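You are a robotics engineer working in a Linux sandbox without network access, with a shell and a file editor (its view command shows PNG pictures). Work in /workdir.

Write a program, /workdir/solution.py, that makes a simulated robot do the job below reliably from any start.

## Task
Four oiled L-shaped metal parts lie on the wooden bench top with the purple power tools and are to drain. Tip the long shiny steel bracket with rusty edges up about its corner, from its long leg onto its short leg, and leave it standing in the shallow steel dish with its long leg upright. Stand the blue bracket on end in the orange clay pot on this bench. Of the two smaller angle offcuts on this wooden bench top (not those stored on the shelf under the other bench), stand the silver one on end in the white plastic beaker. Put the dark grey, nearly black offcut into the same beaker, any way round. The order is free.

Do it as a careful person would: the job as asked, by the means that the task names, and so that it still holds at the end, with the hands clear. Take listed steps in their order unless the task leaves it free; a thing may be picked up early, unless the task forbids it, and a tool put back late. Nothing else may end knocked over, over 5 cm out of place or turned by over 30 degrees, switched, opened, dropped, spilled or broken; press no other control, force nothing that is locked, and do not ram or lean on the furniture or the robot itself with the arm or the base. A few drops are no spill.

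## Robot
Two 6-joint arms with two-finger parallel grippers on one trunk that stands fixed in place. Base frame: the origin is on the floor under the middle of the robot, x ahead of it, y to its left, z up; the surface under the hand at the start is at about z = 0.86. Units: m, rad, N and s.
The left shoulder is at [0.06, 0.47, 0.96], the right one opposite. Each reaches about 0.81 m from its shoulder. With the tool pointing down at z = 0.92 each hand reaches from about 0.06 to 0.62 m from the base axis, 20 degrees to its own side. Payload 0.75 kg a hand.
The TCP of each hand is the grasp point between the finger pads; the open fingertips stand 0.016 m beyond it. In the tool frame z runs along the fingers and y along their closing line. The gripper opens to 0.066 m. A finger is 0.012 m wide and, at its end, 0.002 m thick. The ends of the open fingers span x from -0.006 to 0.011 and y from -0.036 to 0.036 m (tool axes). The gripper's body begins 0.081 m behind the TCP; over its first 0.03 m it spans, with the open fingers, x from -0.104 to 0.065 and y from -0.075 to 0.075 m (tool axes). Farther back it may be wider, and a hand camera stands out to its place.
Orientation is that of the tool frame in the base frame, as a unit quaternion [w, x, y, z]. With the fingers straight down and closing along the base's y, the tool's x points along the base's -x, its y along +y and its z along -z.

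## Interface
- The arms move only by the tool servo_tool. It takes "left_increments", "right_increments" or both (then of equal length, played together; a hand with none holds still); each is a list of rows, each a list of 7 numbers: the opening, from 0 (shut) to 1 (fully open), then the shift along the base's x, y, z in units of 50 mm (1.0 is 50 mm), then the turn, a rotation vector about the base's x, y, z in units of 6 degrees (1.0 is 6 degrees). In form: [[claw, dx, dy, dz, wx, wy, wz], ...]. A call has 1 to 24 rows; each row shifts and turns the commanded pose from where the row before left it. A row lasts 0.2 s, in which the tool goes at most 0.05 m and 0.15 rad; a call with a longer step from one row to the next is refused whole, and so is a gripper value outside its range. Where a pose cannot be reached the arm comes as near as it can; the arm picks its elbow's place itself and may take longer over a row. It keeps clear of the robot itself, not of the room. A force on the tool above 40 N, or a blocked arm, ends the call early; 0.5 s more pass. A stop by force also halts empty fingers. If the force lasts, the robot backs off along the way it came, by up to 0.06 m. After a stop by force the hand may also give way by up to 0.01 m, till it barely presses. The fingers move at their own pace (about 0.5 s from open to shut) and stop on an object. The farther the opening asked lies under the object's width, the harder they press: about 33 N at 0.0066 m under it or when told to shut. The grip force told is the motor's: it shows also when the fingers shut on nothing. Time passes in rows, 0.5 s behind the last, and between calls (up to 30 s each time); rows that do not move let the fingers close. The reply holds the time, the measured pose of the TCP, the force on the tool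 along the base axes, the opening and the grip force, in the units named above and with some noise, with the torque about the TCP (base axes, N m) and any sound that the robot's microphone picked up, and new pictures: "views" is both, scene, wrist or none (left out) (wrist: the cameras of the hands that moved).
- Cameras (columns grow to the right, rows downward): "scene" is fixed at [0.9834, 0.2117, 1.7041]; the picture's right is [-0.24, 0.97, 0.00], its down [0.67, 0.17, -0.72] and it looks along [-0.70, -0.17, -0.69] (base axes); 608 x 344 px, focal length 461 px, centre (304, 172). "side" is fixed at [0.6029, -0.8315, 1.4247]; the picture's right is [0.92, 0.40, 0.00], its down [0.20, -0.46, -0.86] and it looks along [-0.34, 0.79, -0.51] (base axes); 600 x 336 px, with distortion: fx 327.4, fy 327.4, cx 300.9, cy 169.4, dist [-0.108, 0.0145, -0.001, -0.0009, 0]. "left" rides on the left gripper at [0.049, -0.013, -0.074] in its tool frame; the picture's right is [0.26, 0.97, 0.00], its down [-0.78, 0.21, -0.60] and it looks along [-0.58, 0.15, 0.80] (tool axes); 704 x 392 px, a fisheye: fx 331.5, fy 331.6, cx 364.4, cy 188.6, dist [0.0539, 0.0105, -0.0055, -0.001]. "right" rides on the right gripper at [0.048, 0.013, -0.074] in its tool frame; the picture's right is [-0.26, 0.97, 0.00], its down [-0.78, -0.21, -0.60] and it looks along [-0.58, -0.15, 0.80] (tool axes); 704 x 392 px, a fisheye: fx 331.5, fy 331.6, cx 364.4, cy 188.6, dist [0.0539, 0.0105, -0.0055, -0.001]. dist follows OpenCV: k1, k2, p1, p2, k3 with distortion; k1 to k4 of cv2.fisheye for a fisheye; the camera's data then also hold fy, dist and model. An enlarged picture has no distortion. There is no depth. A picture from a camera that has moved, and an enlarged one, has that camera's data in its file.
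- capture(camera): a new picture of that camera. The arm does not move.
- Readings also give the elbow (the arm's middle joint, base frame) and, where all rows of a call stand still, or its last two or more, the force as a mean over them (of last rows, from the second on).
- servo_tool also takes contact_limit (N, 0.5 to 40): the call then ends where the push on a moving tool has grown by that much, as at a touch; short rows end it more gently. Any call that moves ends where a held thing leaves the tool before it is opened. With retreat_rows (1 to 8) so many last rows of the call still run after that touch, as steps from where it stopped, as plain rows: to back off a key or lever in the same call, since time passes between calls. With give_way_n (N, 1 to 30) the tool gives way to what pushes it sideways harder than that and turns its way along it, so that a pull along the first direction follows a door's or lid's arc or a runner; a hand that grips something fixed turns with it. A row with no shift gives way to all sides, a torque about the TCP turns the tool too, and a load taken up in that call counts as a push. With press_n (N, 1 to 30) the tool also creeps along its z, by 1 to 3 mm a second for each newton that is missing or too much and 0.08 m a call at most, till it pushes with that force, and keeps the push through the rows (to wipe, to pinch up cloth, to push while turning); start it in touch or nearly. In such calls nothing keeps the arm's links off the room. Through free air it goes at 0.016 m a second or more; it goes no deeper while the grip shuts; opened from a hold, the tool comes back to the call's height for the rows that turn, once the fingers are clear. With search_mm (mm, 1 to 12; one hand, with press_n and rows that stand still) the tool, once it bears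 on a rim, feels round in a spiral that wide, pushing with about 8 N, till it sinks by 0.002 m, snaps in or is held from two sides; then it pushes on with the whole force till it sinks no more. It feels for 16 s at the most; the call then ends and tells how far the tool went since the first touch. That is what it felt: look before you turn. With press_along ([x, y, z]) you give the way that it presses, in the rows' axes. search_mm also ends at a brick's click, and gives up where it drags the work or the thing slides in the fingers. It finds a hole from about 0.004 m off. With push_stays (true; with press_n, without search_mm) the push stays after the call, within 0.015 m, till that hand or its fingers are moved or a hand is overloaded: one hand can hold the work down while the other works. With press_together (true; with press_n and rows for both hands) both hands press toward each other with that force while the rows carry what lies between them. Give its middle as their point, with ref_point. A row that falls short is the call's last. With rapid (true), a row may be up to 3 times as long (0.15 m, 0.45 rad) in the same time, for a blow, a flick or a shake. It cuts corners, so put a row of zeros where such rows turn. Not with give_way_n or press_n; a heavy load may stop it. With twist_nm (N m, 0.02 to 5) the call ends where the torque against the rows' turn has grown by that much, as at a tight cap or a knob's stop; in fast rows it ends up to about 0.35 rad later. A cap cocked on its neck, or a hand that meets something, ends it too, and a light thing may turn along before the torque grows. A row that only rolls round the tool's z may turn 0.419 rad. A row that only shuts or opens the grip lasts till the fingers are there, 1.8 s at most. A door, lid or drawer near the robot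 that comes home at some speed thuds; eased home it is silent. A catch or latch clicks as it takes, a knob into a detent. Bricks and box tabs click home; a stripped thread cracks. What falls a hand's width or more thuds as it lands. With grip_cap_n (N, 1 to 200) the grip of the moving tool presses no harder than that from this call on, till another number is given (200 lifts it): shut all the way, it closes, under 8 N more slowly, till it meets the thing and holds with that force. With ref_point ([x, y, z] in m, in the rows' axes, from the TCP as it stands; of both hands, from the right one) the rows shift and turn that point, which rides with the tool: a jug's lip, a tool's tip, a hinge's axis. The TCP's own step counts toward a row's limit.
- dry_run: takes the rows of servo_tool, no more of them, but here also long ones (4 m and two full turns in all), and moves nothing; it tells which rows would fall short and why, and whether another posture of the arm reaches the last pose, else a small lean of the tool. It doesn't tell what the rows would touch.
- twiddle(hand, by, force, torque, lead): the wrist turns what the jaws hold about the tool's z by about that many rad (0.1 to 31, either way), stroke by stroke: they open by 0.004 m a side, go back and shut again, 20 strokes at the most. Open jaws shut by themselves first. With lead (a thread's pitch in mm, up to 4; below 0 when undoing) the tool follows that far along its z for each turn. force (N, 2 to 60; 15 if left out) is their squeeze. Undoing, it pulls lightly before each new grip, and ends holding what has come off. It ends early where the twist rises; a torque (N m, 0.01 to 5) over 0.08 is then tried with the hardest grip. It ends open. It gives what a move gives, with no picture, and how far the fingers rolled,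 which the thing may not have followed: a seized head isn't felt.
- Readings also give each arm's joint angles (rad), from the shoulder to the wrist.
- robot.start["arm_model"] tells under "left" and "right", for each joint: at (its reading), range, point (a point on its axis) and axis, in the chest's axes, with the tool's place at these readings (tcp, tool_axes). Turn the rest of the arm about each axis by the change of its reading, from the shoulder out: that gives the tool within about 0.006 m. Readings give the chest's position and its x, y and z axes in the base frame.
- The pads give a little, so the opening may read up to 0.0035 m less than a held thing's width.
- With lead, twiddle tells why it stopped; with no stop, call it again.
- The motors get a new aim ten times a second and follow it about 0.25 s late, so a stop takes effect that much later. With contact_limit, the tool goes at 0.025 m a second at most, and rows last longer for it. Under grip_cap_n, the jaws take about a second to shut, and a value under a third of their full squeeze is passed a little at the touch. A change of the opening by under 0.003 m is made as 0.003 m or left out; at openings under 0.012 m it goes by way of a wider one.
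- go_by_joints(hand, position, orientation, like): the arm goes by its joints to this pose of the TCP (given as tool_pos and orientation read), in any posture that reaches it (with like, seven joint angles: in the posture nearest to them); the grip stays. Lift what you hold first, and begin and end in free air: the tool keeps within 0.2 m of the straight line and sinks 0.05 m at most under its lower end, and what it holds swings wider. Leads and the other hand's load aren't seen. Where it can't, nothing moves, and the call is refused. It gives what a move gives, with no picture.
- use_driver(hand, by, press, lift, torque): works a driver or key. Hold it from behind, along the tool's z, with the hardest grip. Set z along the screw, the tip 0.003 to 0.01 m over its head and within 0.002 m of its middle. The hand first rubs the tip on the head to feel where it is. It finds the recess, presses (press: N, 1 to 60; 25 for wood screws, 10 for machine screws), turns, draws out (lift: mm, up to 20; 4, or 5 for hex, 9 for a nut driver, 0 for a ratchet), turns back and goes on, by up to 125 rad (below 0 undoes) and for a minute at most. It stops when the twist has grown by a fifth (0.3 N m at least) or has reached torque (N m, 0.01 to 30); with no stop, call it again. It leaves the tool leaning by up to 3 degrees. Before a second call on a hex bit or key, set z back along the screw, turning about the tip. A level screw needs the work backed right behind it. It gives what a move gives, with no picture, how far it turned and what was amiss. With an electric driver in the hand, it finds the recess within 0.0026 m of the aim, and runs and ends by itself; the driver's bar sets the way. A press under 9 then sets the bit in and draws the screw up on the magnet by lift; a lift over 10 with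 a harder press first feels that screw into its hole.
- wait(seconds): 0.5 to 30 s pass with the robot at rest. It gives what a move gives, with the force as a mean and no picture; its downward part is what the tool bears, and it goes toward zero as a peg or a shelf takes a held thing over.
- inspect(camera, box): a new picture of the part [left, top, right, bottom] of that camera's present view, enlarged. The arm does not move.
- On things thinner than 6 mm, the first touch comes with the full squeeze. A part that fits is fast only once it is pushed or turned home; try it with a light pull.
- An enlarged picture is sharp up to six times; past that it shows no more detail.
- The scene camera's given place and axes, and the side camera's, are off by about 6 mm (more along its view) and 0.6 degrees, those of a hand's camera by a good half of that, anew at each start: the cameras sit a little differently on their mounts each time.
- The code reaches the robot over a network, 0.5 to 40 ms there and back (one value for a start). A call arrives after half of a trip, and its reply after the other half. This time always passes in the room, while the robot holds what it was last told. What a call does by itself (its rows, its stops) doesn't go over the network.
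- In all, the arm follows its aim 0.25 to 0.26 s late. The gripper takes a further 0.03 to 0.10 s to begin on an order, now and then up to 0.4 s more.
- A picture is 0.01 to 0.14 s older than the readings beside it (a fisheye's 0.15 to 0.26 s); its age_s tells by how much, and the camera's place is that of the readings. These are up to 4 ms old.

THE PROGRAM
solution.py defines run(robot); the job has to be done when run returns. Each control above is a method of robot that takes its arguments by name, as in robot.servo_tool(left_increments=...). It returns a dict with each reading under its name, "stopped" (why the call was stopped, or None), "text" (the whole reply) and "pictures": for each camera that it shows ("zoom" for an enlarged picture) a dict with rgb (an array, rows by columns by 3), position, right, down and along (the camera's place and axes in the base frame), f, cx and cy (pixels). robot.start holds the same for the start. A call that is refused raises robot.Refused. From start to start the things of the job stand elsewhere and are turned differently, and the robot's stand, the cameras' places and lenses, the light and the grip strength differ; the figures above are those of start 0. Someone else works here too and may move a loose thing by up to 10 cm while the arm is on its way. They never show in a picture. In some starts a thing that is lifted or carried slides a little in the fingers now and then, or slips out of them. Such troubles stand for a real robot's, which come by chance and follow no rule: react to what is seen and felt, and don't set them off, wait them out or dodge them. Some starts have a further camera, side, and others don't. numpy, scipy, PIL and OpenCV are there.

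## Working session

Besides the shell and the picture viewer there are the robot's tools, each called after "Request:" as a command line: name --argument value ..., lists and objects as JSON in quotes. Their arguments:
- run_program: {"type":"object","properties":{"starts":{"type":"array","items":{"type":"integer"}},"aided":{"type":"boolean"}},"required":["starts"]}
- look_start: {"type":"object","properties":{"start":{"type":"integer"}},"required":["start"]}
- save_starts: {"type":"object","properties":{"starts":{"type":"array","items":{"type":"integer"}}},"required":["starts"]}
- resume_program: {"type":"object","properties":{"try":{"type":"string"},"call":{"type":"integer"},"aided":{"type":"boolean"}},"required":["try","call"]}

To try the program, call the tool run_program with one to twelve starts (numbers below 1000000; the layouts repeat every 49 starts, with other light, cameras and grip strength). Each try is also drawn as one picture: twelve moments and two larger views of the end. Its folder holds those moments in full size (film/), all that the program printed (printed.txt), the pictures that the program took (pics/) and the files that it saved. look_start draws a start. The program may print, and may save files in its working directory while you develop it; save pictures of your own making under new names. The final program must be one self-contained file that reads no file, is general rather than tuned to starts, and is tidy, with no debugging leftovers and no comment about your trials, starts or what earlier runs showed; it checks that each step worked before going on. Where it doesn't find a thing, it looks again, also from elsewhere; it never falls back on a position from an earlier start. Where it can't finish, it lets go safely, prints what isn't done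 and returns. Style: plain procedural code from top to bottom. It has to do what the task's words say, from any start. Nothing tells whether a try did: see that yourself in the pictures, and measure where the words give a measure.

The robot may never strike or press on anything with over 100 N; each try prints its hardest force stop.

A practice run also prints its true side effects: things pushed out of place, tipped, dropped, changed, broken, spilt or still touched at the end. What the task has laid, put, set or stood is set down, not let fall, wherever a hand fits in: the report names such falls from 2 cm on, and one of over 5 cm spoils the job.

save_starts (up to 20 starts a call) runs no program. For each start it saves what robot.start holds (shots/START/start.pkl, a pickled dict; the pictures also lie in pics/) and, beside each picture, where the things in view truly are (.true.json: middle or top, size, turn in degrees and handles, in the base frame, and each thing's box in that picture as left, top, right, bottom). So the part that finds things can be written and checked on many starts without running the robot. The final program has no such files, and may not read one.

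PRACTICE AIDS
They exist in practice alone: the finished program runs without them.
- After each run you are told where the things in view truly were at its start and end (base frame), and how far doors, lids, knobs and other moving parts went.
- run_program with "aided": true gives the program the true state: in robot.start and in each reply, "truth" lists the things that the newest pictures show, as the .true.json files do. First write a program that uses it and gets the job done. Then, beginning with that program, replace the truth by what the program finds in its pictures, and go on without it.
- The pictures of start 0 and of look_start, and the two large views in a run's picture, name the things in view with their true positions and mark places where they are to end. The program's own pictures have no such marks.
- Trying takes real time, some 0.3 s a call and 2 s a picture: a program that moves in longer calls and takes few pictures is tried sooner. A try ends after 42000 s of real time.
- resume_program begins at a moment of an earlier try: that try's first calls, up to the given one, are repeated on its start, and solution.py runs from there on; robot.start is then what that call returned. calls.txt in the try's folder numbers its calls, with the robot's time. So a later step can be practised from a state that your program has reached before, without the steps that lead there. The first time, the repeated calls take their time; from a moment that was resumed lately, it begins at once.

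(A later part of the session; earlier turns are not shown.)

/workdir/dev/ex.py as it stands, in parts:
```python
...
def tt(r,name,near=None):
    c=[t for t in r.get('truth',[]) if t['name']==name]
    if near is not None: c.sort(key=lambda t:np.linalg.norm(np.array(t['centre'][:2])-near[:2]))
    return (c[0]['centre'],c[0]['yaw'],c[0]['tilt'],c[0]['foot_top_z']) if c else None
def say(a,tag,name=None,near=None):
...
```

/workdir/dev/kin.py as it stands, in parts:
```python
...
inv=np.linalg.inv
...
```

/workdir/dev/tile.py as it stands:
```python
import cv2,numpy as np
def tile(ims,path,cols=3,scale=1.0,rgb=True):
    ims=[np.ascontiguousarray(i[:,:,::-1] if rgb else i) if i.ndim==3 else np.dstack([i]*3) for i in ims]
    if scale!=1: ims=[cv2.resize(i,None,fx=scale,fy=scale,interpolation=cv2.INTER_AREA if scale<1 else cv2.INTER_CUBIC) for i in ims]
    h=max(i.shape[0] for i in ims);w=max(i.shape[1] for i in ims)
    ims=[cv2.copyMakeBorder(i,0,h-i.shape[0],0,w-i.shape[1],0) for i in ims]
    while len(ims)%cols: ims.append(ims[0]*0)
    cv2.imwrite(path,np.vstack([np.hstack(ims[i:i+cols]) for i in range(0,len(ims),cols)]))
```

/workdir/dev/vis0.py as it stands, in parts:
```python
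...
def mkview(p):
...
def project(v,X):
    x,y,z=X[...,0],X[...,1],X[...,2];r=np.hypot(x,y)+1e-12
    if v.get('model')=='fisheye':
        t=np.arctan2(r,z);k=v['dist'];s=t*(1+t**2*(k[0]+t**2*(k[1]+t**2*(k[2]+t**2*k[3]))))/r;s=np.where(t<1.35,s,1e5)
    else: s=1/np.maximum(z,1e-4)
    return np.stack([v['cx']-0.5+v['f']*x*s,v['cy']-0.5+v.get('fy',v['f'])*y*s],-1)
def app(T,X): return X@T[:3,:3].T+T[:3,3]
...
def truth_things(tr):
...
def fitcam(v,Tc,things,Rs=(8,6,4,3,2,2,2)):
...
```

Request:
run_program --starts '[0,7]' --aided true

```text
start 0: the simulator could not run this start; take another

start 7: the program ran to its end; ended at 180 s after 141 calls; force stops 0; side effects: rinse beaker was pushed out of place; picture: runs/009_start7/film.png
truly, at the start (base frame, m): gate bracket middle [0.475, -0.133, 0.885], turned 31.0 degrees; steel parts dish middle [0.514, -0.312, 0.876], turned 91.0 degrees; powder coated bracket middle [0.582, 0.125, 0.882], turned -64.0 degrees; clay pot middle [0.59, 0.293, 0.906], turned 164.0 degrees; angle offcut middle [0.395, 0.095, 0.875], turned -88.0 degrees; plastic beaker middle [0.413, 0.346, 0.93], turned -161.0 degrees; angle offcut middle [0.499, 0.082, 0.875], turned -84.0 degrees
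truly, at the end (base frame, m): gate bracket middle [0.475, -0.133, 0.885], turned 31.0 degrees; steel parts dish middle [0.514, -0.312, 0.876], turned 91.0 degrees; powder coated bracket middle [0.582, 0.125, 0.882], turned -64.0 degrees; clay pot middle [0.59, 0.293, 0.906], turned 164.0 degrees; angle offcut middle [0.392, 0.313, 0.875], turned -91.0 degrees; plastic beaker middle [0.41, 0.456, 0.93], turned -149.0 degrees; angle offcut middle [0.536, 0.04, 0.875], turned -84.0 degrees; left batten screw middle [0.665, 0.19, 0.904], slid to 0.0 (shut 0.0, open 0.02); sponge middle [0.665, 0.53, 0.878]; middle batten screw middle [0.665, 0.12, 0.904], slid to 0.0 (shut 0.0, open 0.02); trimmer spares drawer middle [0.535, 0.51, 0.728], slid to 0.0 (shut 0.0, open 0.35)
truly, parts that move: left batten screw slides from 0 (shut) to 20 (open) mm: 0 at the start, 0 to 0 on the way, 0 at the end; trimmer spares drawer slides from 0 (shut) to 350 (open) mm: 0 at the start, 0 to 0 on the way, 0 at the end; pack C release button slides from 0 (shut) to 3 (open) mm: -0 at the start, -0 to -0 on the way, -0 at the end; pack F release button slides from 0 (shut) to 3 (open) mm: -0 at the start, -0 to -0 on the way, -0 at the end; pack B release button slides from 0 (shut) to 3 (open) mm: -0 at the start, -0 to -0 on the way, -0 at the end; middle batten screw slides from 0 (shut) to 20 (open) mm: 0 at the start, 0 to 0 on the way, 0 at the end; driver drill chuck turns from 0 (shut) to 360 (open) degrees: 0 at the start, 0 to 0 on the way, 0 at the end; bits drawer slides from 0 (shut) to 350 (open) mm: 0 at the start, 0 to 0 on the way, 0 at the end
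```

```bash
cd /workdir; ls runs; grep -v '^$' runs/009_start7/printed.txt | cut -c1-230; cat runs/009_start0/* 2>/dev/null | head -20
```

```text
005_start0
006_start0
006_start3
006_start6
006_start7
007_start0
008_start6
008_start7
009_start0
009_start7
silver t 73.4 pos [0.3791, 0.1584, 0.9377] err [-0.3  3.9  5.7] [-0.3  1.   0.2] F [1.52, -0.59, 5.94] w 0.0659 0.1  []
corr 0.7388888888888889 [ -0.1  -0.8 -10.3] [ 1.  -4.2 -5.9]
shut t 77.7 pos [0.3809, 0.1569, 0.8773] err [0.4 2.5 9.6] [-0.8  0.4  0.2] F [3.97, -2.41, 14.61] w 0.0021 32.7 ([0.393, 0.094, 0.875], -88.0, 0, [0.86, 0.89]) []
lift t 79.8 pos [0.3751, 0.1611, 0.8995] err [ -5.4   6.7 -18.2] [1.6 2.9 0.2] F [1.12, 0.22, -9.15] w 0.0021 33.3 ([0.386, 0.1, 0.876], -88.0, 2, [0.86, 0.892]) []
cap14 t 81.5 pos [0.3754, 0.1606, 0.9013] err [ -5.1   6.2 -16.4] [ 1.5  2.8 -0. ] F [1.07, -0.09, -8.81] w 0.0024 14.5 ([0.386, 0.099, 0.877], -88.0, 2, [0.862, 0.893]) []
cap10 t 83.3 pos [0.3758, 0.1601, 0.9018] err [ -4.7   5.7 -15.9] [ 1.4  2.8 -0. ] F [3.27, -2.46, -7.51] w 0.0027 10.4 ([0.386, 0.099, 0.878], -88.0, 3, [0.862, 0.894]) []
cap7 t 85.0 pos [0.3752, 0.1603, 0.9033] err [ -5.3   5.9 -14.4] [ 1.6  2.9 -0. ] F [-0.4, 0.89, -8.18] w 0.0027 7.3 ([0.385, 0.099, 0.879], -88.0, 3, [0.863, 0.895]) []
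cap5 t 86.8 pos [0.3756, 0.1598, 0.9038] err [ -4.9   5.4 -13.9] [ 1.5  2.8 -0. ] F [-0.22, 1.18, -7.68] w 0.0027 7.8 ([0.386, 0.099, 0.88], -88.0, 3, [0.863, 0.896]) []
cap3 t 88.5 pos [0.3761, 0.1594, 0.9042] err [ -4.4   5.  -13.5] [ 1.3  2.6 -0.1] F [3.98, -3.16, -5.5] w 0.0028 4.2 ([0.386, 0.098, 0.878], -88.0, 3, [0.86, 0.897]) []
cap2 t 90.3 pos [0.3762, 0.1592, 0.9047] err [ -4.3   4.8 -13. ] [ 1.3  2.6 -0.1] F [2.03, -1.22, -6.24] w 0.0028 3.5 ([0.386, 0.098, 0.879], -88.0, 3, [0.86, 0.897]) []
lift t 93.5 pos [0.3758, 0.1594, 0.9293] err [ -4.7   5.  -18.4] [ 1.8  3.2 -0.1] F [0.57, -1.28, -9.6] w 0.0028 3.5 ([0.384, 0.102, 0.893], -89.0, 13, [0.86, 0.925]) []
lift t 95.5 pos [0.377, 0.1576, 0.9686] err [ -3.5   3.2 -19.1] [ 1.8  3.2 -0.3] F [0.39, -1.13, -9.41] w 0.0029 3.7 ([0.383, 0.11, 0.916], -91.0, 30, [0.863, 0.97]) []
lift t 97.4 pos [0.379, 0.1554, 1.0092] err [ -1.5   1.  -18.5] [ 1.8  3.2 -0.3] F [0.96, -1.17, -9.28] w 0.0028 3.6 ([0.385, 0.11, 0.955], -91.0, 32, [0.9, 1.011]) []
lift t 99.2 pos [0.3793, 0.155, 1.041] err [ -1.2   0.6 -16.7] [ 1.6  3.1 -0.3] F [-0.12, -0.71, -8.77] w 0.0028 3.7 ([0.385, 0.11, 0.987], -92.0, 32, [0.931, 1.043]) []
tight t 101.0 pos [0.3795, 0.1549, 1.0419] err [ -1.    0.5 -15.8] [ 1.5  3.  -0.3] F [1.63, -2.68, -6.28] w 0.0021 32.8 ([0.385, 0.11, 0.988], -92.0, 32, [0.932, 1.043]) []
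lift t 102.7 pos [0.3789, 0.1569, 1.1279] err [-1.6  2.5  0.2] [ 0.1  1.5 -0.3] F [-16.36, 15.34, -14.61] w 0.0021 32.5 ([0.385, 0.112, 1.075], -92.0, 31, [1.021, 1.129]) []
touch t 121.7 pos [0.4114, 0.3283, 1.0033] err [-1.6  2.3  5.3] [-0.4  1.2 -0. ] F [1.5, 0.3, 5.7] w 0.0021 32.8  []
open t 123.2 pos [0.4112, 0.3285, 1.0012] err [-1.8  2.5  3.2] [-0.4  1.2 -0. ] F [2.49, -1.81, 5.91] w 0.0202 0.0 ([0.499, 0.082, 0.875], -84.0, 0, [0.86, 0.89]) []
dark t 129.2 pos [0.481, 0.1448, 0.9261] err [ 1.7  4.5 -5.9] [0.4 1.8 0. ] F [11.24, -7.34, 3.68] w 0.0657 0.0  []
corr 0.616822429906542 [  4.3  -3.1 -11.8] [ 1.  -4.3 -5.7]
shut t 133.4 pos [0.4841, 0.141, 0.8745] err [1.4 5.1 8.2] [-0.4  0.6  0.3] F [-4.46, 5.38, 7.99] w 0.0 23.5 ([0.536, 0.04, 0.875], -84.0, 0, [0.86, 0.89]) []
lift t 135.5 pos [0.4782, 0.1427, 0.8959] err [ -4.5   6.8 -20.4] [1.4 3.2 0.2] F [-3.56, 3.0, -7.65] w 0.0 23.6 ([0.536, 0.04, 0.875], -84.0, 0, [0.86, 0.89]) []
cap14 t 137.2 pos [0.478, 0.1423, 0.8964] err [ -4.7   6.4 -19.9] [1.4 3.2 0.2] F [4.31, -2.63, -4.25] w 0.0 22.4 ([0.536, 0.04, 0.875], -84.0, 0, [0.86, 0.89]) []
cap10 t 139.0 pos [0.4781, 0.1422, 0.8968] err [ -4.6   6.3 -19.5] [1.3 3.1 0.2] F [11.3, -8.48, -2.13] w 0.0 23.2 ([0.536, 0.04, 0.875], -84.0, 0, [0.86, 0.89]) []
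cap7 t 140.7 pos [0.4782, 0.1417, 0.8974] err [ -4.5   5.8 -18.9] [1.3 3.1 0.1] F [10.2, -7.38, -2.0] w 0.0 23.2 ([0.536, 0.04, 0.875], -84.0, 0, [0.86, 0.89]) []
cap5 t 142.5 pos [0.4783, 0.1416, 0.8979] err [ -4.4   5.7 -18.4] [ 1.2  3.  -0. ] F [6.7, -5.15, -2.71] w 0.0 23.4 ([0.536, 0.04, 0.875], -84.0, 0, [0.86, 0.89]) []
cap3 t 144.2 pos [0.4782, 0.1415, 0.8982] err [ -4.5   5.6 -18.1] [1.3 2.9 0.1] F [7.07, -4.91, -2.68] w 0.0 23.6 ([0.536, 0.04, 0.875], -84.0, 0, [0.86, 0.89]) []
cap2 t 145.9 pos [0.4783, 0.1414, 0.8986] err [ -4.4   5.5 -17.7] [ 1.1  2.9 -0. ] F [7.24, -5.07, -2.49] w 0.0 23.3 ([0.536, 0.04, 0.875], -84.0, 0, [0.86, 0.89]) []
lift t 149.2 pos [0.479, 0.1404, 0.9214] err [ -3.7   4.5 -24.9] [ 1.5  3.5 -0. ] F [-0.09, -0.11, -7.94] w 0.0 23.1 ([0.536, 0.04, 0.875], -84.0, 0, [0.86, 0.89]) []
lift t 151.2 pos [0.4806, 0.1389, 0.9611] err [ -2.1   3.  -25.2] [ 1.5  3.3 -0.2] F [-1.03, 0.44, -8.13] w 0.0 23.4 ([0.536, 0.04, 0.875], -84.0, 0, [0.86, 0.89]) []
lift t 152.9 pos [0.4811, 0.1385, 1.0183] err [-1.6  2.6 -8. ] [ 0.5  1.9 -0.2] F [-17.49, 13.21, -9.4] w 0.0 23.0 ([0.536, 0.04, 0.875], -84.0, 0, [0.86, 0.89]) []
lift t 154.3 pos [0.4808, 0.1388, 1.0448] err [ -1.9   2.9 -11.5] [ 0.1  1.4 -0. ] F [2.1, -1.9, 1.6] w 0.0 23.2 ([0.536, 0.04, 0.875], -84.0, 0, [0.86, 0.89]) []
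tight t 156.1 pos [0.4805, 0.139, 1.0429] err [ -2.2   3.1 -13.4] [ 0.4  1.7 -0. ] F [2.2, -1.73, 2.69] w 0.0 23.5 ([0.536, 0.04, 0.875], -84.0, 0, [0.86, 0.89]) []
lift t 156.8 pos [0.4798, 0.1397, 1.0466] err [ -2.9   3.8 -79.7] [ 0.2  1.5 -0. ] F [-8.6, 6.5, -1.7] w 0.0 23.2 ([0.536, 0.04, 0.875], -84.0, 0, [0.86, 0.89]) []
touch t 176.4 pos [0.4094, 0.3694, 0.9255] err [ -3.6   3.4 -72.5] [-0.3  1.  -0. ] F [1.7, -1.1, 7.0] w 0.0 22.5  []
open t 177.9 pos [0.4093, 0.3695, 0.924] err [ -3.7   3.5 -74. ] [-0.4  1.2 -0. ] F [-0.73, -0.63, 5.56] w 0.02 0.1 ([0.536, 0.04, 0.875], -84.0, 0, [0.86, 0.89]) []
��g]�((�shape�}�(�stopped�N�text�X_t: 5.8
left_tool_pos: [0.4698, 0.3851, 1.1093]
left_orientation: [0.208, -0.548, 0.758, -0.287]
left_wrist_force: [-0.8, 0.9, 6.1]
left_mean force: [-0.17, 1.18, 6.03]
left_torque: [0.15, 0.42, -0.07]
left_width: 0.066
left_finger_force: 0.0
left_joint angles: [0.152, -0.237, 0.0, 1.831, 0.15, 0.836, 1.342]
left_elbow: [0.048, 0.472, 1.266]
right_tool_pos: [0.2524, -0.5529, 1.2011]
right_orientation: [-0.003, 0.001, 1.0, 0.006]
right_wrist_force: [8.2, -1.2, 8.0]
right_mean force: [9.07, -2.66, 8.44]
right_torque: [-0.17, -0.22, -0.06]
right_width: 0.066
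right_finger_force: 0.0
right_joint angles: [-0.415, -0.374, 0.0, 1.459, 0.009, 2.066, -0.408]
right_elbow: [0.0108, -0.4479, 1.2609]
left joints allow a turn about the tool's z of: [4.363, -1.571]
```

View /workdir/runs/009_start7/film.png

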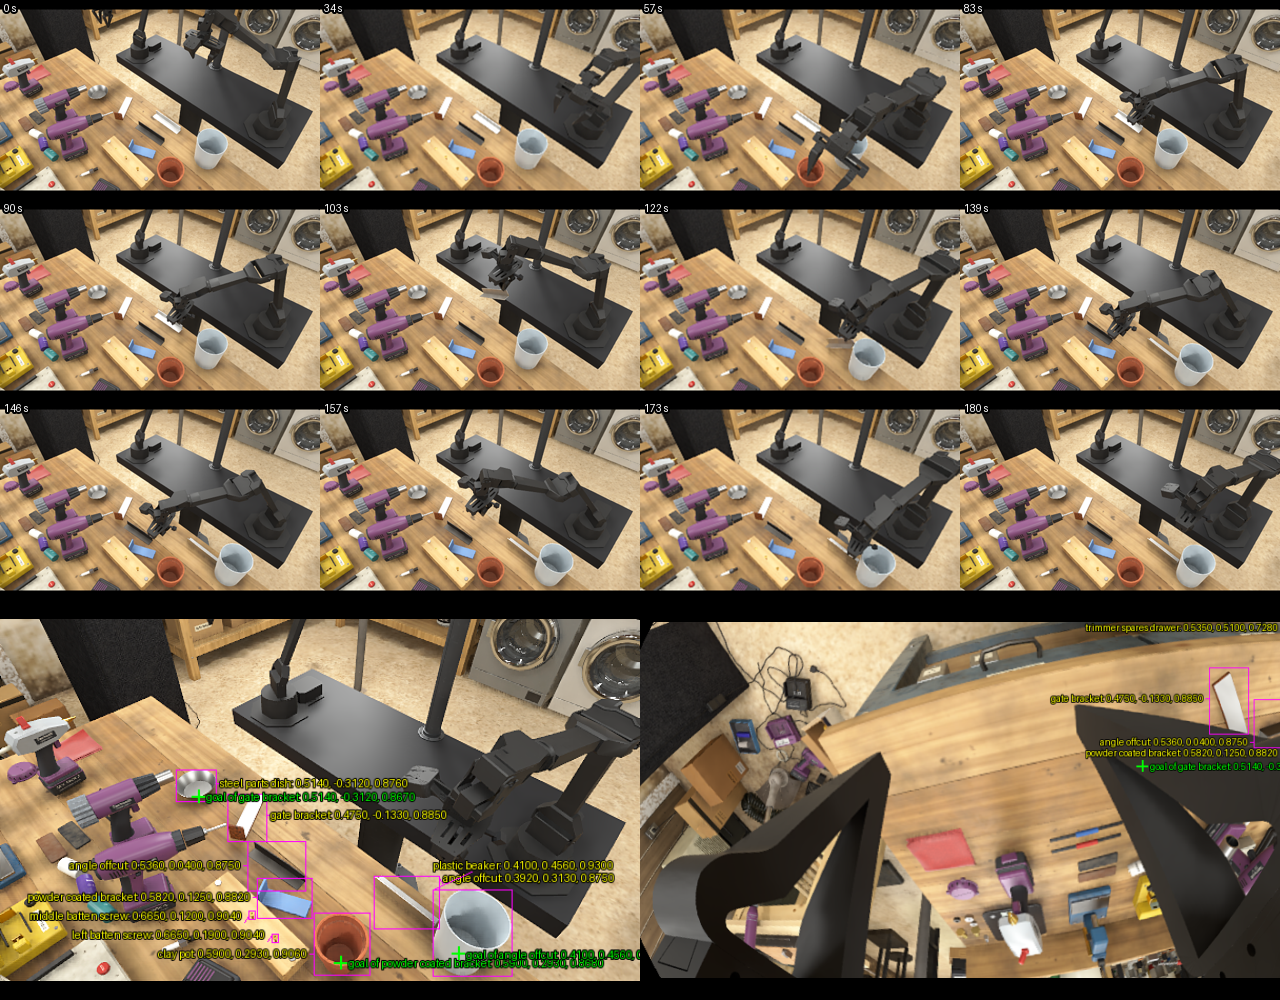

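```bash
cd /workdir
ls -la runs/009_start0 | head; cat > dev/q2.py <<'E'
import sys;sys.path.insert(0,'/workdir/dev')
from ex import *
from tile import tile
for s in (0,7):
    L=pickle.load(open(f'/workdir/runs/009_start{s}/log.pkl','rb'))
    fr=[l for l in L if l[0]=='fr'];print(s,len(L),len(fr))
    for k,l in enumerate(fr):
        if k%31 in (0,1,2,3,5,7,8,9,10,11,12,13,15,19,23,24,25,27,28,29,30) and (s==7 or k%31 in (7,23,28,29)): print(k,np.round(np.degrees(l[1]-fr[k//31*31+15][1]),1)[0],np.round(np.degrees(l[2]-l[1]),2),l[3],l[4])
L=pickle.load(open(f'/workdir/runs/009_start0/log.pkl','rb'));ims=[]
for l in L:
    if l[0]=='shape': ims.append(l[2]['pictures']['zoom']['rgb'])
tile(ims,'/workdir/dev/m1.png',3,0.8)
E
python3 dev/q2.py
```

```text
total 18448
drwxr-xr-x  4 agent agent     4096 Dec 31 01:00 .
drwxr-xr-x 12 agent agent     4096 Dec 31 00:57 ..
drwxr-xr-x  2 agent agent    12288 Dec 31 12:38 .link
-rw-r--r--  1 agent agent 18857138 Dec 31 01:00 log.pkl
drwxr-xr-x  2 agent agent     4096 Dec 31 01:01 pics
-rw-r--r--  1 agent agent     3079 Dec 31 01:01 printed.txt
-rw-r--r--  1 agent agent     3057 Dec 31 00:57 solution.py
0 71 62
7 4.0 [-0.04 -0.13  0.01 -0.15 -0.32 -0.27] 36.6 None
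23 -4.0 [ 0.05  1.11  0.9   0.06  0.12 -0.06] 51.7 None
28 4.0 [-0.21 -0.01 -0.11 -0.04  0.02 -0.44] 56.9 None
29 -4.0 [ 0.57  1.4   0.5  -0.12  0.29  0.57] 58.7 None
38 4.0 [-0.27  0.27  0.34 -0.03 -0.22 -0.12] 70.3 None
54 -4.0 [ 0.11  2.77  0.44  0.52  0.5  -0.26] 85.6 None
59 4.0 [-0.15  0.27  0.11 -0.26 -0.22 -0.07] 90.9 None
60 -4.0 [ 0.23  2.66  0.49  0.12  0.5  -0.03] 93.1 None
7 62 62
0 0.5 [-1.01  0.22 -0.67  0.94  0.49 -1.24] 4.6 None
1 1.0 [-0.82 -0.28 -0.72  0.44  0.39 -0.93] 5.5 None
2 1.5 [-1.15 -0.78 -0.53  0.74  0.29 -1.38] 6.5 None
3 2.0 [-1.13 -0.99 -0.51  0.87  0.42 -1.36] 7.4 None
5 3.0 [-1.1  -1.02 -0.48  0.68  0.34 -1.04] 9.3 None
7 4.0 [-1.24 -0.93 -0.62  0.77  0.48 -1.24] 11.1 None
8 3.5 [-0.74 -0.43 -0.01  0.98  0.7  -0.63] 12.1 None
9 3.0 [-0.41  0.07  0.38  0.68  0.51 -0.47] 13.0 None
10 2.5 [-0.43  0.57  0.19  0.78  0.72 -0.54] 13.9 None
11 2.0 [-0.73  0.67  0.29  0.99  0.59 -0.96] 14.8 None
12 1.5 [-0.75  0.71  0.27  0.97  0.63 -0.98] 15.8 None
13 1.0 [-0.71  0.69  0.2   0.96  0.73 -1.16] 16.7 None
15 0.0 [-0.62  0.78  0.11  0.98  0.82 -0.97] 18.6 None
19 -2.0 [-1.14  1.   -0.18  1.55  0.92 -1.54] 22.3 None
23 -4.0 [-1.15  0.88 -0.3   1.55  0.8  -1.84] 26.0 None
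24 -3.0 [-1.41 -0.12 -0.5   1.35  0.09 -1.63] 26.9 None
25 -2.0 [-1.32 -1.01 -0.52  1.15  0.12 -1.77] 27.9 None
27 0.0 [-1.14 -0.71 -0.98  0.98  0.59 -1.25] 29.7 None
28 4.0 [-0.9  -1.1  -0.39  0.48  0.48 -1.13] 31.1 None
29 -4.0 [-0.92  0.48  0.5   1.37  0.52 -1.15] 32.8 None
30 0.0 [-1.02 -1.   -0.4   0.64  0.18 -1.14] 34.1 None
31 0.5 [-0.78 -0.01  0.    1.46 -0.21 -1.32] 37.8 None
32 1.0 [-0.65 -0.39  0.19  1.02 -0.54 -0.96] 38.7 None
33 1.5 [-0.63 -0.32  0.04  1.15 -0.24 -1.46] 39.6 None
34 2.0 [-0.67 -0.59  0.39  1.34 -0.4  -1.33] 40.7 None
36 3.0 [-0.64 -0.22  0.03  0.97 -0.02 -1.07] 42.5 None
38 4.0 [-0.55 -0.53  0.63  0.77 -0.33 -1.04] 44.4 None
39 3.5 [-0.34 -0.03  1.13  1.04 -0.12 -0.83] 45.3 None
40 3.0 [-0.47  0.47  1.4   1.14 -0.42 -0.96] 46.2 None
41 2.5 [-0.37  0.97  1.04  1.13 -0.21 -0.97] 47.2 None
42 2.0 [-0.56  1.47  1.43  1.63 -0.22 -1.33] 48.1 None
43 1.5 [-0.35  1.97  1.24  1.04  0.1  -1.06] 49.0 None
44 1.0 [-0.53  1.9   1.34  1.42 -0.14 -1.25] 50.0 None
46 0.0 [-0.34  1.75  1.42  1.56 -0.11 -1.05] 51.8 None
50 -2.0 [-0.34  2.26  0.5   1.73  0.4  -1.34] 55.7 None
54 -4.0 [-0.35  2.26  0.61  1.55  0.1  -1.18] 59.5 None
55 -3.0 [-0.89  1.26 -0.16  1.53 -0.32 -1.55] 60.4 None
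56 -2.0 [-0.74  0.26  0.04  1.27 -0.23 -1.46] 61.3 None
58 0.0 [-0.74 -0.6   0.5   1.16 -0.52 -1.57] 63.2 None
59 4.0 [-0.84 -1.22  1.14  1.23 -0.73 -1.56] 64.7 None
60 -4.0 [-0.35  1.97  0.44  1.72  0.5  -1.23] 66.8 None
61 0.0 [-0.68 -0.6   0.62  1.16 -0.69 -1.22] 68.4 None
```

View /workdir/dev/m1.png

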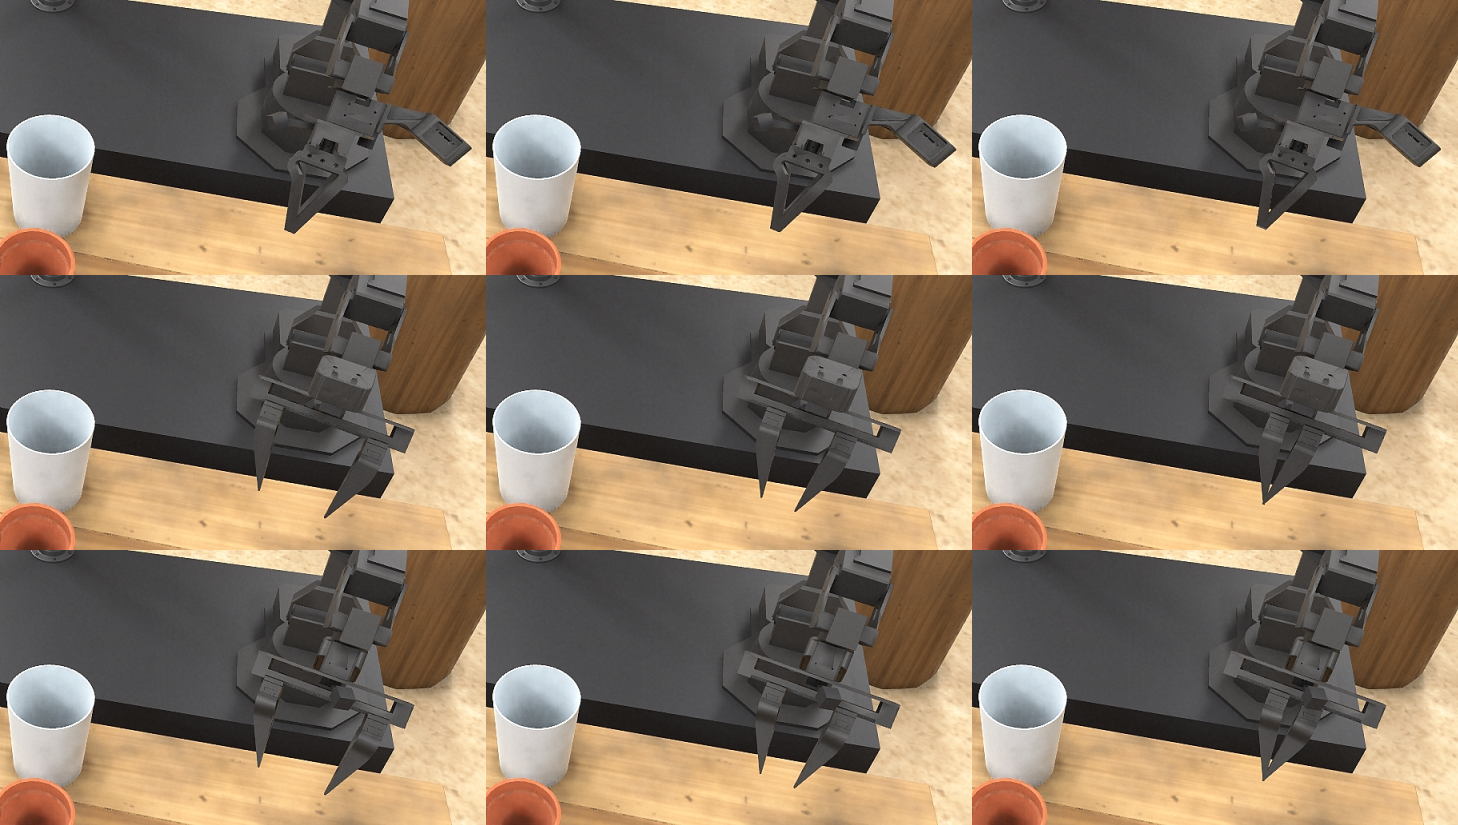

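```bash
cd /workdir; cat > dev/q3.py <<'E'
import sys;sys.path.insert(0,'/workdir/dev')
from ex import *
from tile import tile
L=[l for l in pickle.load(open(f'/workdir/runs/009_start0/log.pkl','rb')) if l[0]=='shape'];ims=[]
for k,ax,off in ((2,0,0.0),(6,1,0.0),(8,1,0)):
    l=L[k];v=mkview(l[2]['pictures']['zoom']);T=rT(l[1],'left');S=2.6
    a,z=np.meshgrid(np.arange(-125*S,95*S)/S,np.arange(-260*S,40*S)/S);P=np.zeros(a.shape+(3,));P[...,ax]=a/1e3;P[...,2]=z/1e3
    uv=project(v,app(inv(v['T'])@T,P));im=cv2.remap(v['rgb'],uv.astype(np.float32),None,cv2.INTER_CUBIC);im=(255*(im/255.)**0.55).astype(np.uint8)
    for g in range(-120,95,20): x=int((g+125)*S);im[:,x]=(im[:,x]*0.6+[0,100,0]);cv2.putText(im,str(g),(x-10,12),0,0.35,(255,255,0))
    for g in range(-240,40,20): y=int((g+260)*S);im[y]=(im[y]*0.6+[0,100,0]);cv2.putText(im,str(g),(0,y),0,0.35,(255,255,0))
    ims.append(im);print(app(inv(T),v['T'][:3,3]))
tile(ims,'/workdir/dev/m1.png',3,1)
E
python3 dev/q3.py
```

```text
[ 0.00099557 -0.80121919 -0.08845777]
[ 0.80136799 -0.00086066 -0.0900754 ]
[ 0.80150036 -0.00086033 -0.09022532]
```

View /workdir/dev/m1.png

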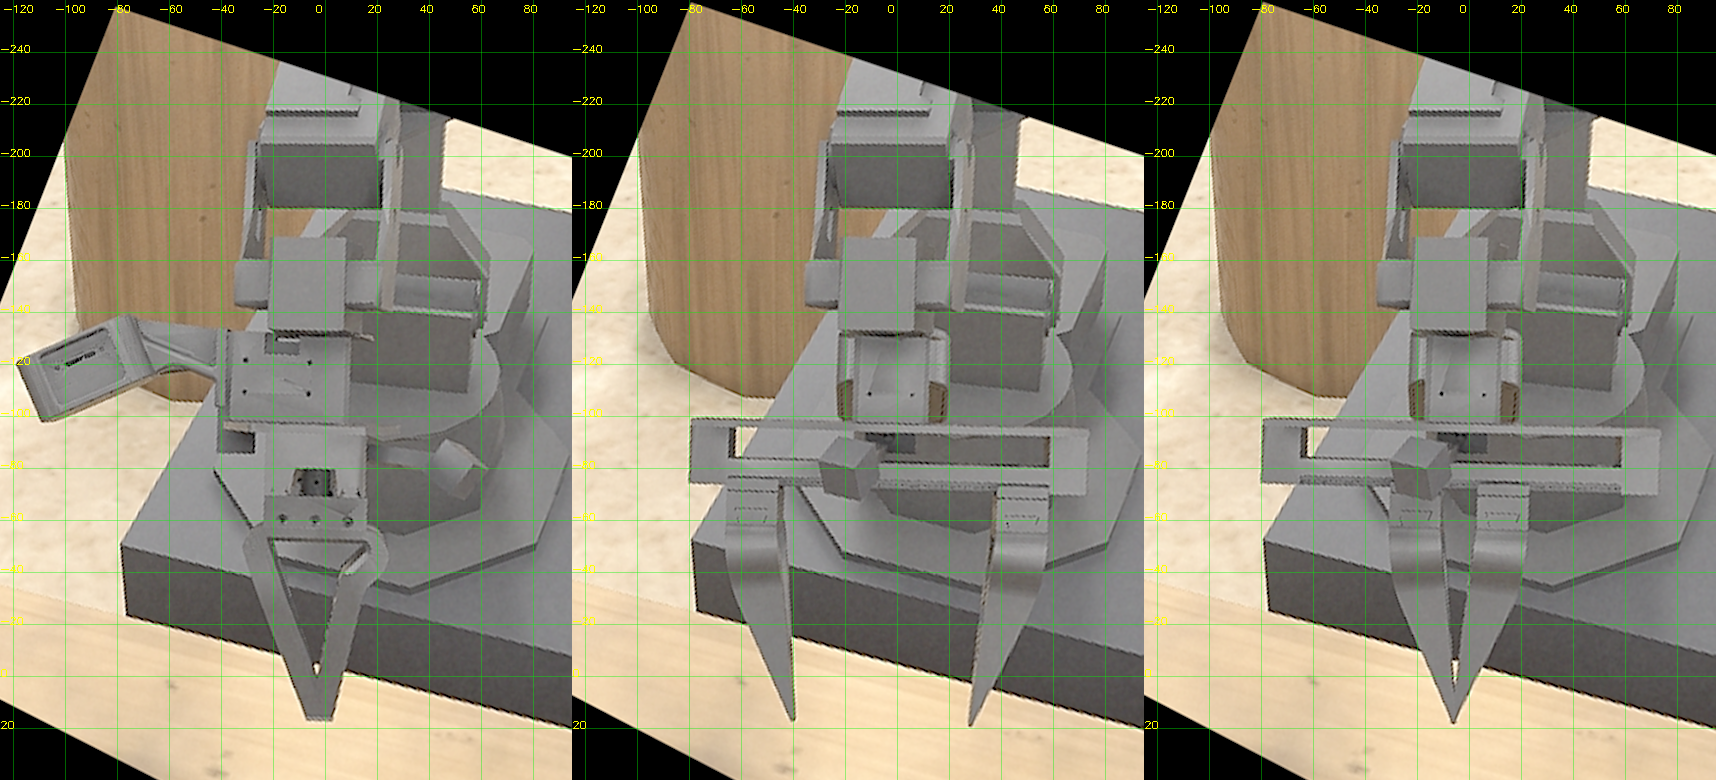

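```bash
cd /workdir
cat > dev/q4.py <<'E'
import sys;sys.path.insert(0,'/workdir/dev')
from ex import *
from tile import tile
import json,glob
ims=[]
for s in (0,3,6,7):
    L=pickle.load(open(f'/workdir/runs/006_start{s}/log.pkl','rb'));tr=L[0][1]['truth'];th=truth_things(tr)
    ch=[t for t in tr if t['name']=='driver drill chuck'][0]['centre'];print(s,ch)
    if s==3:
        for t in tr: print(t['name'],np.round(np.array(t['centre'])-[ch[0],ch[1],0.86],3),t.get('size'),t.get('yaw'),t.get('foot_top_z'))
# ortho views in fixture frame
def ortho(v,Tc,ch,z,S=1.0):
    y,x=np.meshgrid(np.arange(-600,800,1/S),np.arange(-380,220,1/S));P=np.stack([x/1e3+ch[0],y/1e3+ch[1],0*x+z],-1)
    im=cv2.remap(v['rgb'],project(v,app(inv(Tc),P)).astype(np.float32),None,cv2.INTER_CUBIC)
    for g in range(-600,800,100): k=int((g+600)*S);im[:,k]=im[:,k]*0.6+[0,100,0];cv2.putText(im,str(g),(k,12),0,0.4,(255,255,0))
    for g in range(-300,220,100): k=int((g+380)*S);im[k]=im[k]*0.6+[0,100,0];cv2.putText(im,str(g),(0,k),0,0.4,(255,255,0))
    return im
for s in (3,7):
    L=pickle.load(open(f'/workdir/runs/006_start{s}/log.pkl','rb'));tr=L[0][1]['truth'];th=truth_things(tr);ch=[t for t in tr if t['name']=='driver drill chuck'][0]['centre']
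    v=mkview(L[0][1]['pictures']['scene']);Tc,q,e,C=fitcam(v,v['T'],th);print(q,e);ims.append(ortho(v,Tc,ch,0.86))
tile(ims,'/workdir/dev/m1.png',1,1)
E
python3 dev/q4.py
```

```text
0 [0.565, -0.236, 1.036]
3 [0.665, -0.136, 1.036]
gate bracket [-0.154 -0.101  0.025] [0.16, 0.04, 0.05] -170.0 [0.86, 0.91]
steel parts dish [-0.164 -0.219  0.016] [0.11, 0.107, 0.031] 97.0 [0.86, 0.891]
powder coated bracket [-0.11   0.186  0.022] [0.11, 0.04, 0.045] -90.0 [0.86, 0.905]
clay pot [-0.077  0.35   0.046] [0.102, 0.102, 0.093] -90.0 [0.86, 0.953]
angle offcut [-0.268  0.067  0.015] [0.16, 0.03, 0.03] -111.0 [0.86, 0.89]
plastic beaker [-0.252  0.452  0.07 ] [0.116, 0.113, 0.14] -166.0 [0.86, 1.0]
angle offcut [-0.164  0.14   0.015] [0.16, 0.03, 0.03] -92.0 [0.86, 0.89]
driver drill chuck [0.    0.    0.176] None None None
6 [0.515, -0.085, 1.036]Traceback (most recent call last):
  File "/workdir/dev/q4.py", line 8, in <module>
    ch=[t for t in tr if t['name']=='driver drill chuck'][0]['centre'];print(s,ch)
       ~~~~~~~~~~~~~~~~~~~~~~~~~~~~~~~~~~~~~~~~~~~~~~~~~~^^^
IndexError: list index out of range
```

View /workdir/dev/m1.png

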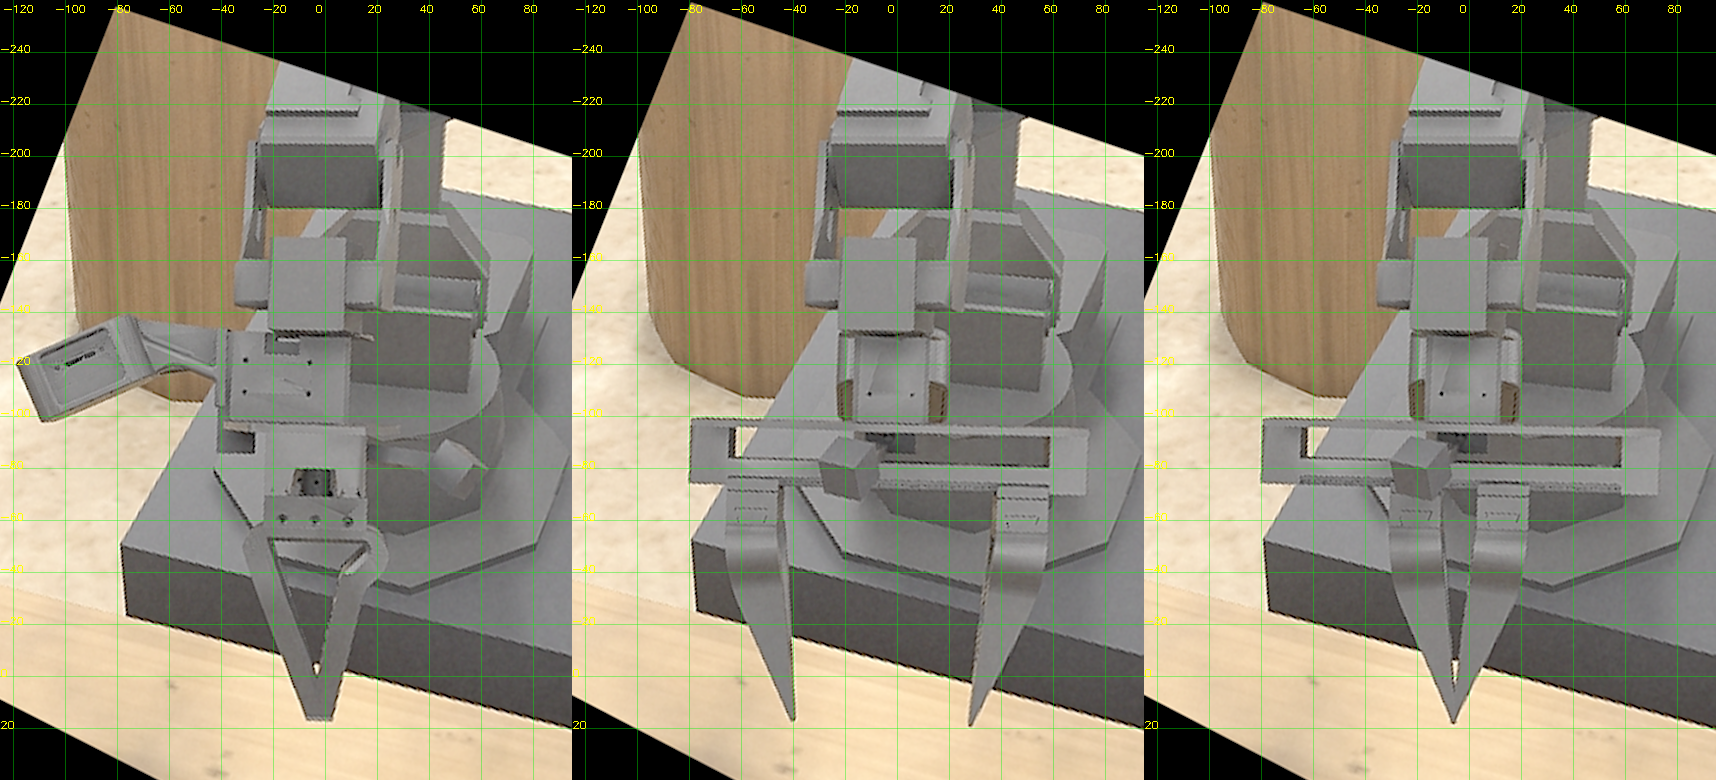

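```bash
cd /workdir; cat > dev/tru.py <<'E'
import json,glob,pickle,numpy as np
from vis0 import truth_things
REF={'driver drill chuck':(0.565,-0.236),'heat gun':(0.605,-0.441),'driver drill':(0.662,-0.271),'sponge':(0.565,0.33),'spare trimmer guard':(0.558,0.52),'right batten screw':(0.565,-0.15),'left batten screw':(0.565,-0.01)}
def start(s): return pickle.load(open(f'/workdir/shots/{s}/start.pkl','rb'))
def listing(s):
    T={}
    for f in sorted(glob.glob(f'/workdir/shots/{s%49}/pics/*.true.json')):
        for t in json.load(open(f))['things']: T[(t['name'],tuple(t['centre']))]=t
    return list(T.values())
def truth(s):
    tr=listing(s);th=truth_things(tr)
    o=np.median([np.array(t['centre'][:2])-REF[t['name']] for t in tr if t['name'] in REF],0)+REF['driver drill chuck']
    th['bench']=np.eye(4);th['bench'][:3,3]=[*o,0.86];return th
E
cat > dev/q4.py <<'E'
import sys;sys.path.insert(0,'/workdir/dev')
from ex import *
from tile import tile
import tru
seen={}
for s in range(49):
    o=tru.truth(s)['bench'][:3,3]
    for t in tru.listing(s):
        if t['name'] not in ('gate bracket','steel parts dish','powder coated bracket','clay pot','angle offcut','plastic beaker'): seen[t['name']]=(np.round(np.array(t['centre'])-o,3),t.get('size'),t.get('yaw'),t.get('foot_top_z'))
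for k,v in seen.items():
    if 'button' not in k and 'trigger' not in k: print(k,*v)
def ortho(v,Tc,ch,z,S=1.0):
    y,x=np.meshgrid(np.arange(-600,800,1/S),np.arange(-380,220,1/S));P=np.stack([x/1e3+ch[0],y/1e3+ch[1],0*x+z],-1)
    im=cv2.remap(v['rgb'],project(v,app(inv(Tc),P)).astype(np.float32),None,cv2.INTER_CUBIC)
    for g in range(-600,800,100): k=int((g+600)*S);im[:,k]=im[:,k]*0.6+[0,100,0];cv2.putText(im,str(g),(k,12),0,0.4,(255,255,0))
    for g in range(-300,220,100): k=int((g+380)*S);im[k]=im[k]*0.6+[0,100,0];cv2.putText(im,str(g),(0,k),0,0.4,(255,255,0))
    return im
ims=[]
for s in (2,1):
    th=tru.truth(s);ch=th.pop('bench')[:3,3]
    v=mkview(tru.start(s)['pictures']['scene']);Tc,q,e,C=fitcam(v,v['T'],th);print(q,e);ims.append(ortho(v,Tc,ch,0.86))
tile(ims,'/workdir/dev/m1.png',1,1)
E
python3 dev/q4.py
```

```text
driver drill chuck [0.    0.001 0.176] None None None
heat gun [ 0.04  -0.206  0.13 ] [0.21, 0.066, 0.159] -10.0 [0.91, 1.069]
spare trimmer guard [-0.008  0.756  0.013] [0.17, 0.085, 0.026] -90.0 [0.86, 0.886]
driver drill direction slider [ 0.114 -0.038  0.15 ] None None None
driver drill [ 0.097 -0.035  0.127] [0.16, 0.06, 0.153] -20.0 [0.91, 1.064]
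right batten screw [0.    0.086 0.024] None None None
sponge [0.    0.566 0.018] None None None
middle batten screw [0.    0.156 0.044] None None None
left batten screw [0.    0.226 0.044] None None None
glue gun switch [ 0.105 -0.566  0.217] None None None
spliced cable piece [ 0.035 -0.394  0.004] [0.16, 0.009, 0.008] -87.0 [0.86, 0.868]
glue gun [ 0.095 -0.561  0.127] [0.21, 0.06, 0.154] 5.0 [0.91, 1.064]
trimmer spool [0.095 0.736 0.012] [0.064, 0.064, 0.024] -90.0 [0.86, 0.884]
drill battery pack [ 0.065 -0.209  0.025] [0.095, 0.066, 0.05] -10.0 [0.86, 0.91]
0.6460732984293194 0.44056640978024547
0.6570841889117043 0.40995514418944407
numpy/_core/fromnumeric.py:3860: RuntimeWarning: Mean of empty slice.
  return _methods._mean(a, axis=axis, dtype=dtype,
numpy/_core/_methods.py:144: RuntimeWarning: invalid value encountered in scalar divide
  ret = ret.dtype.type(ret / rcount)
```

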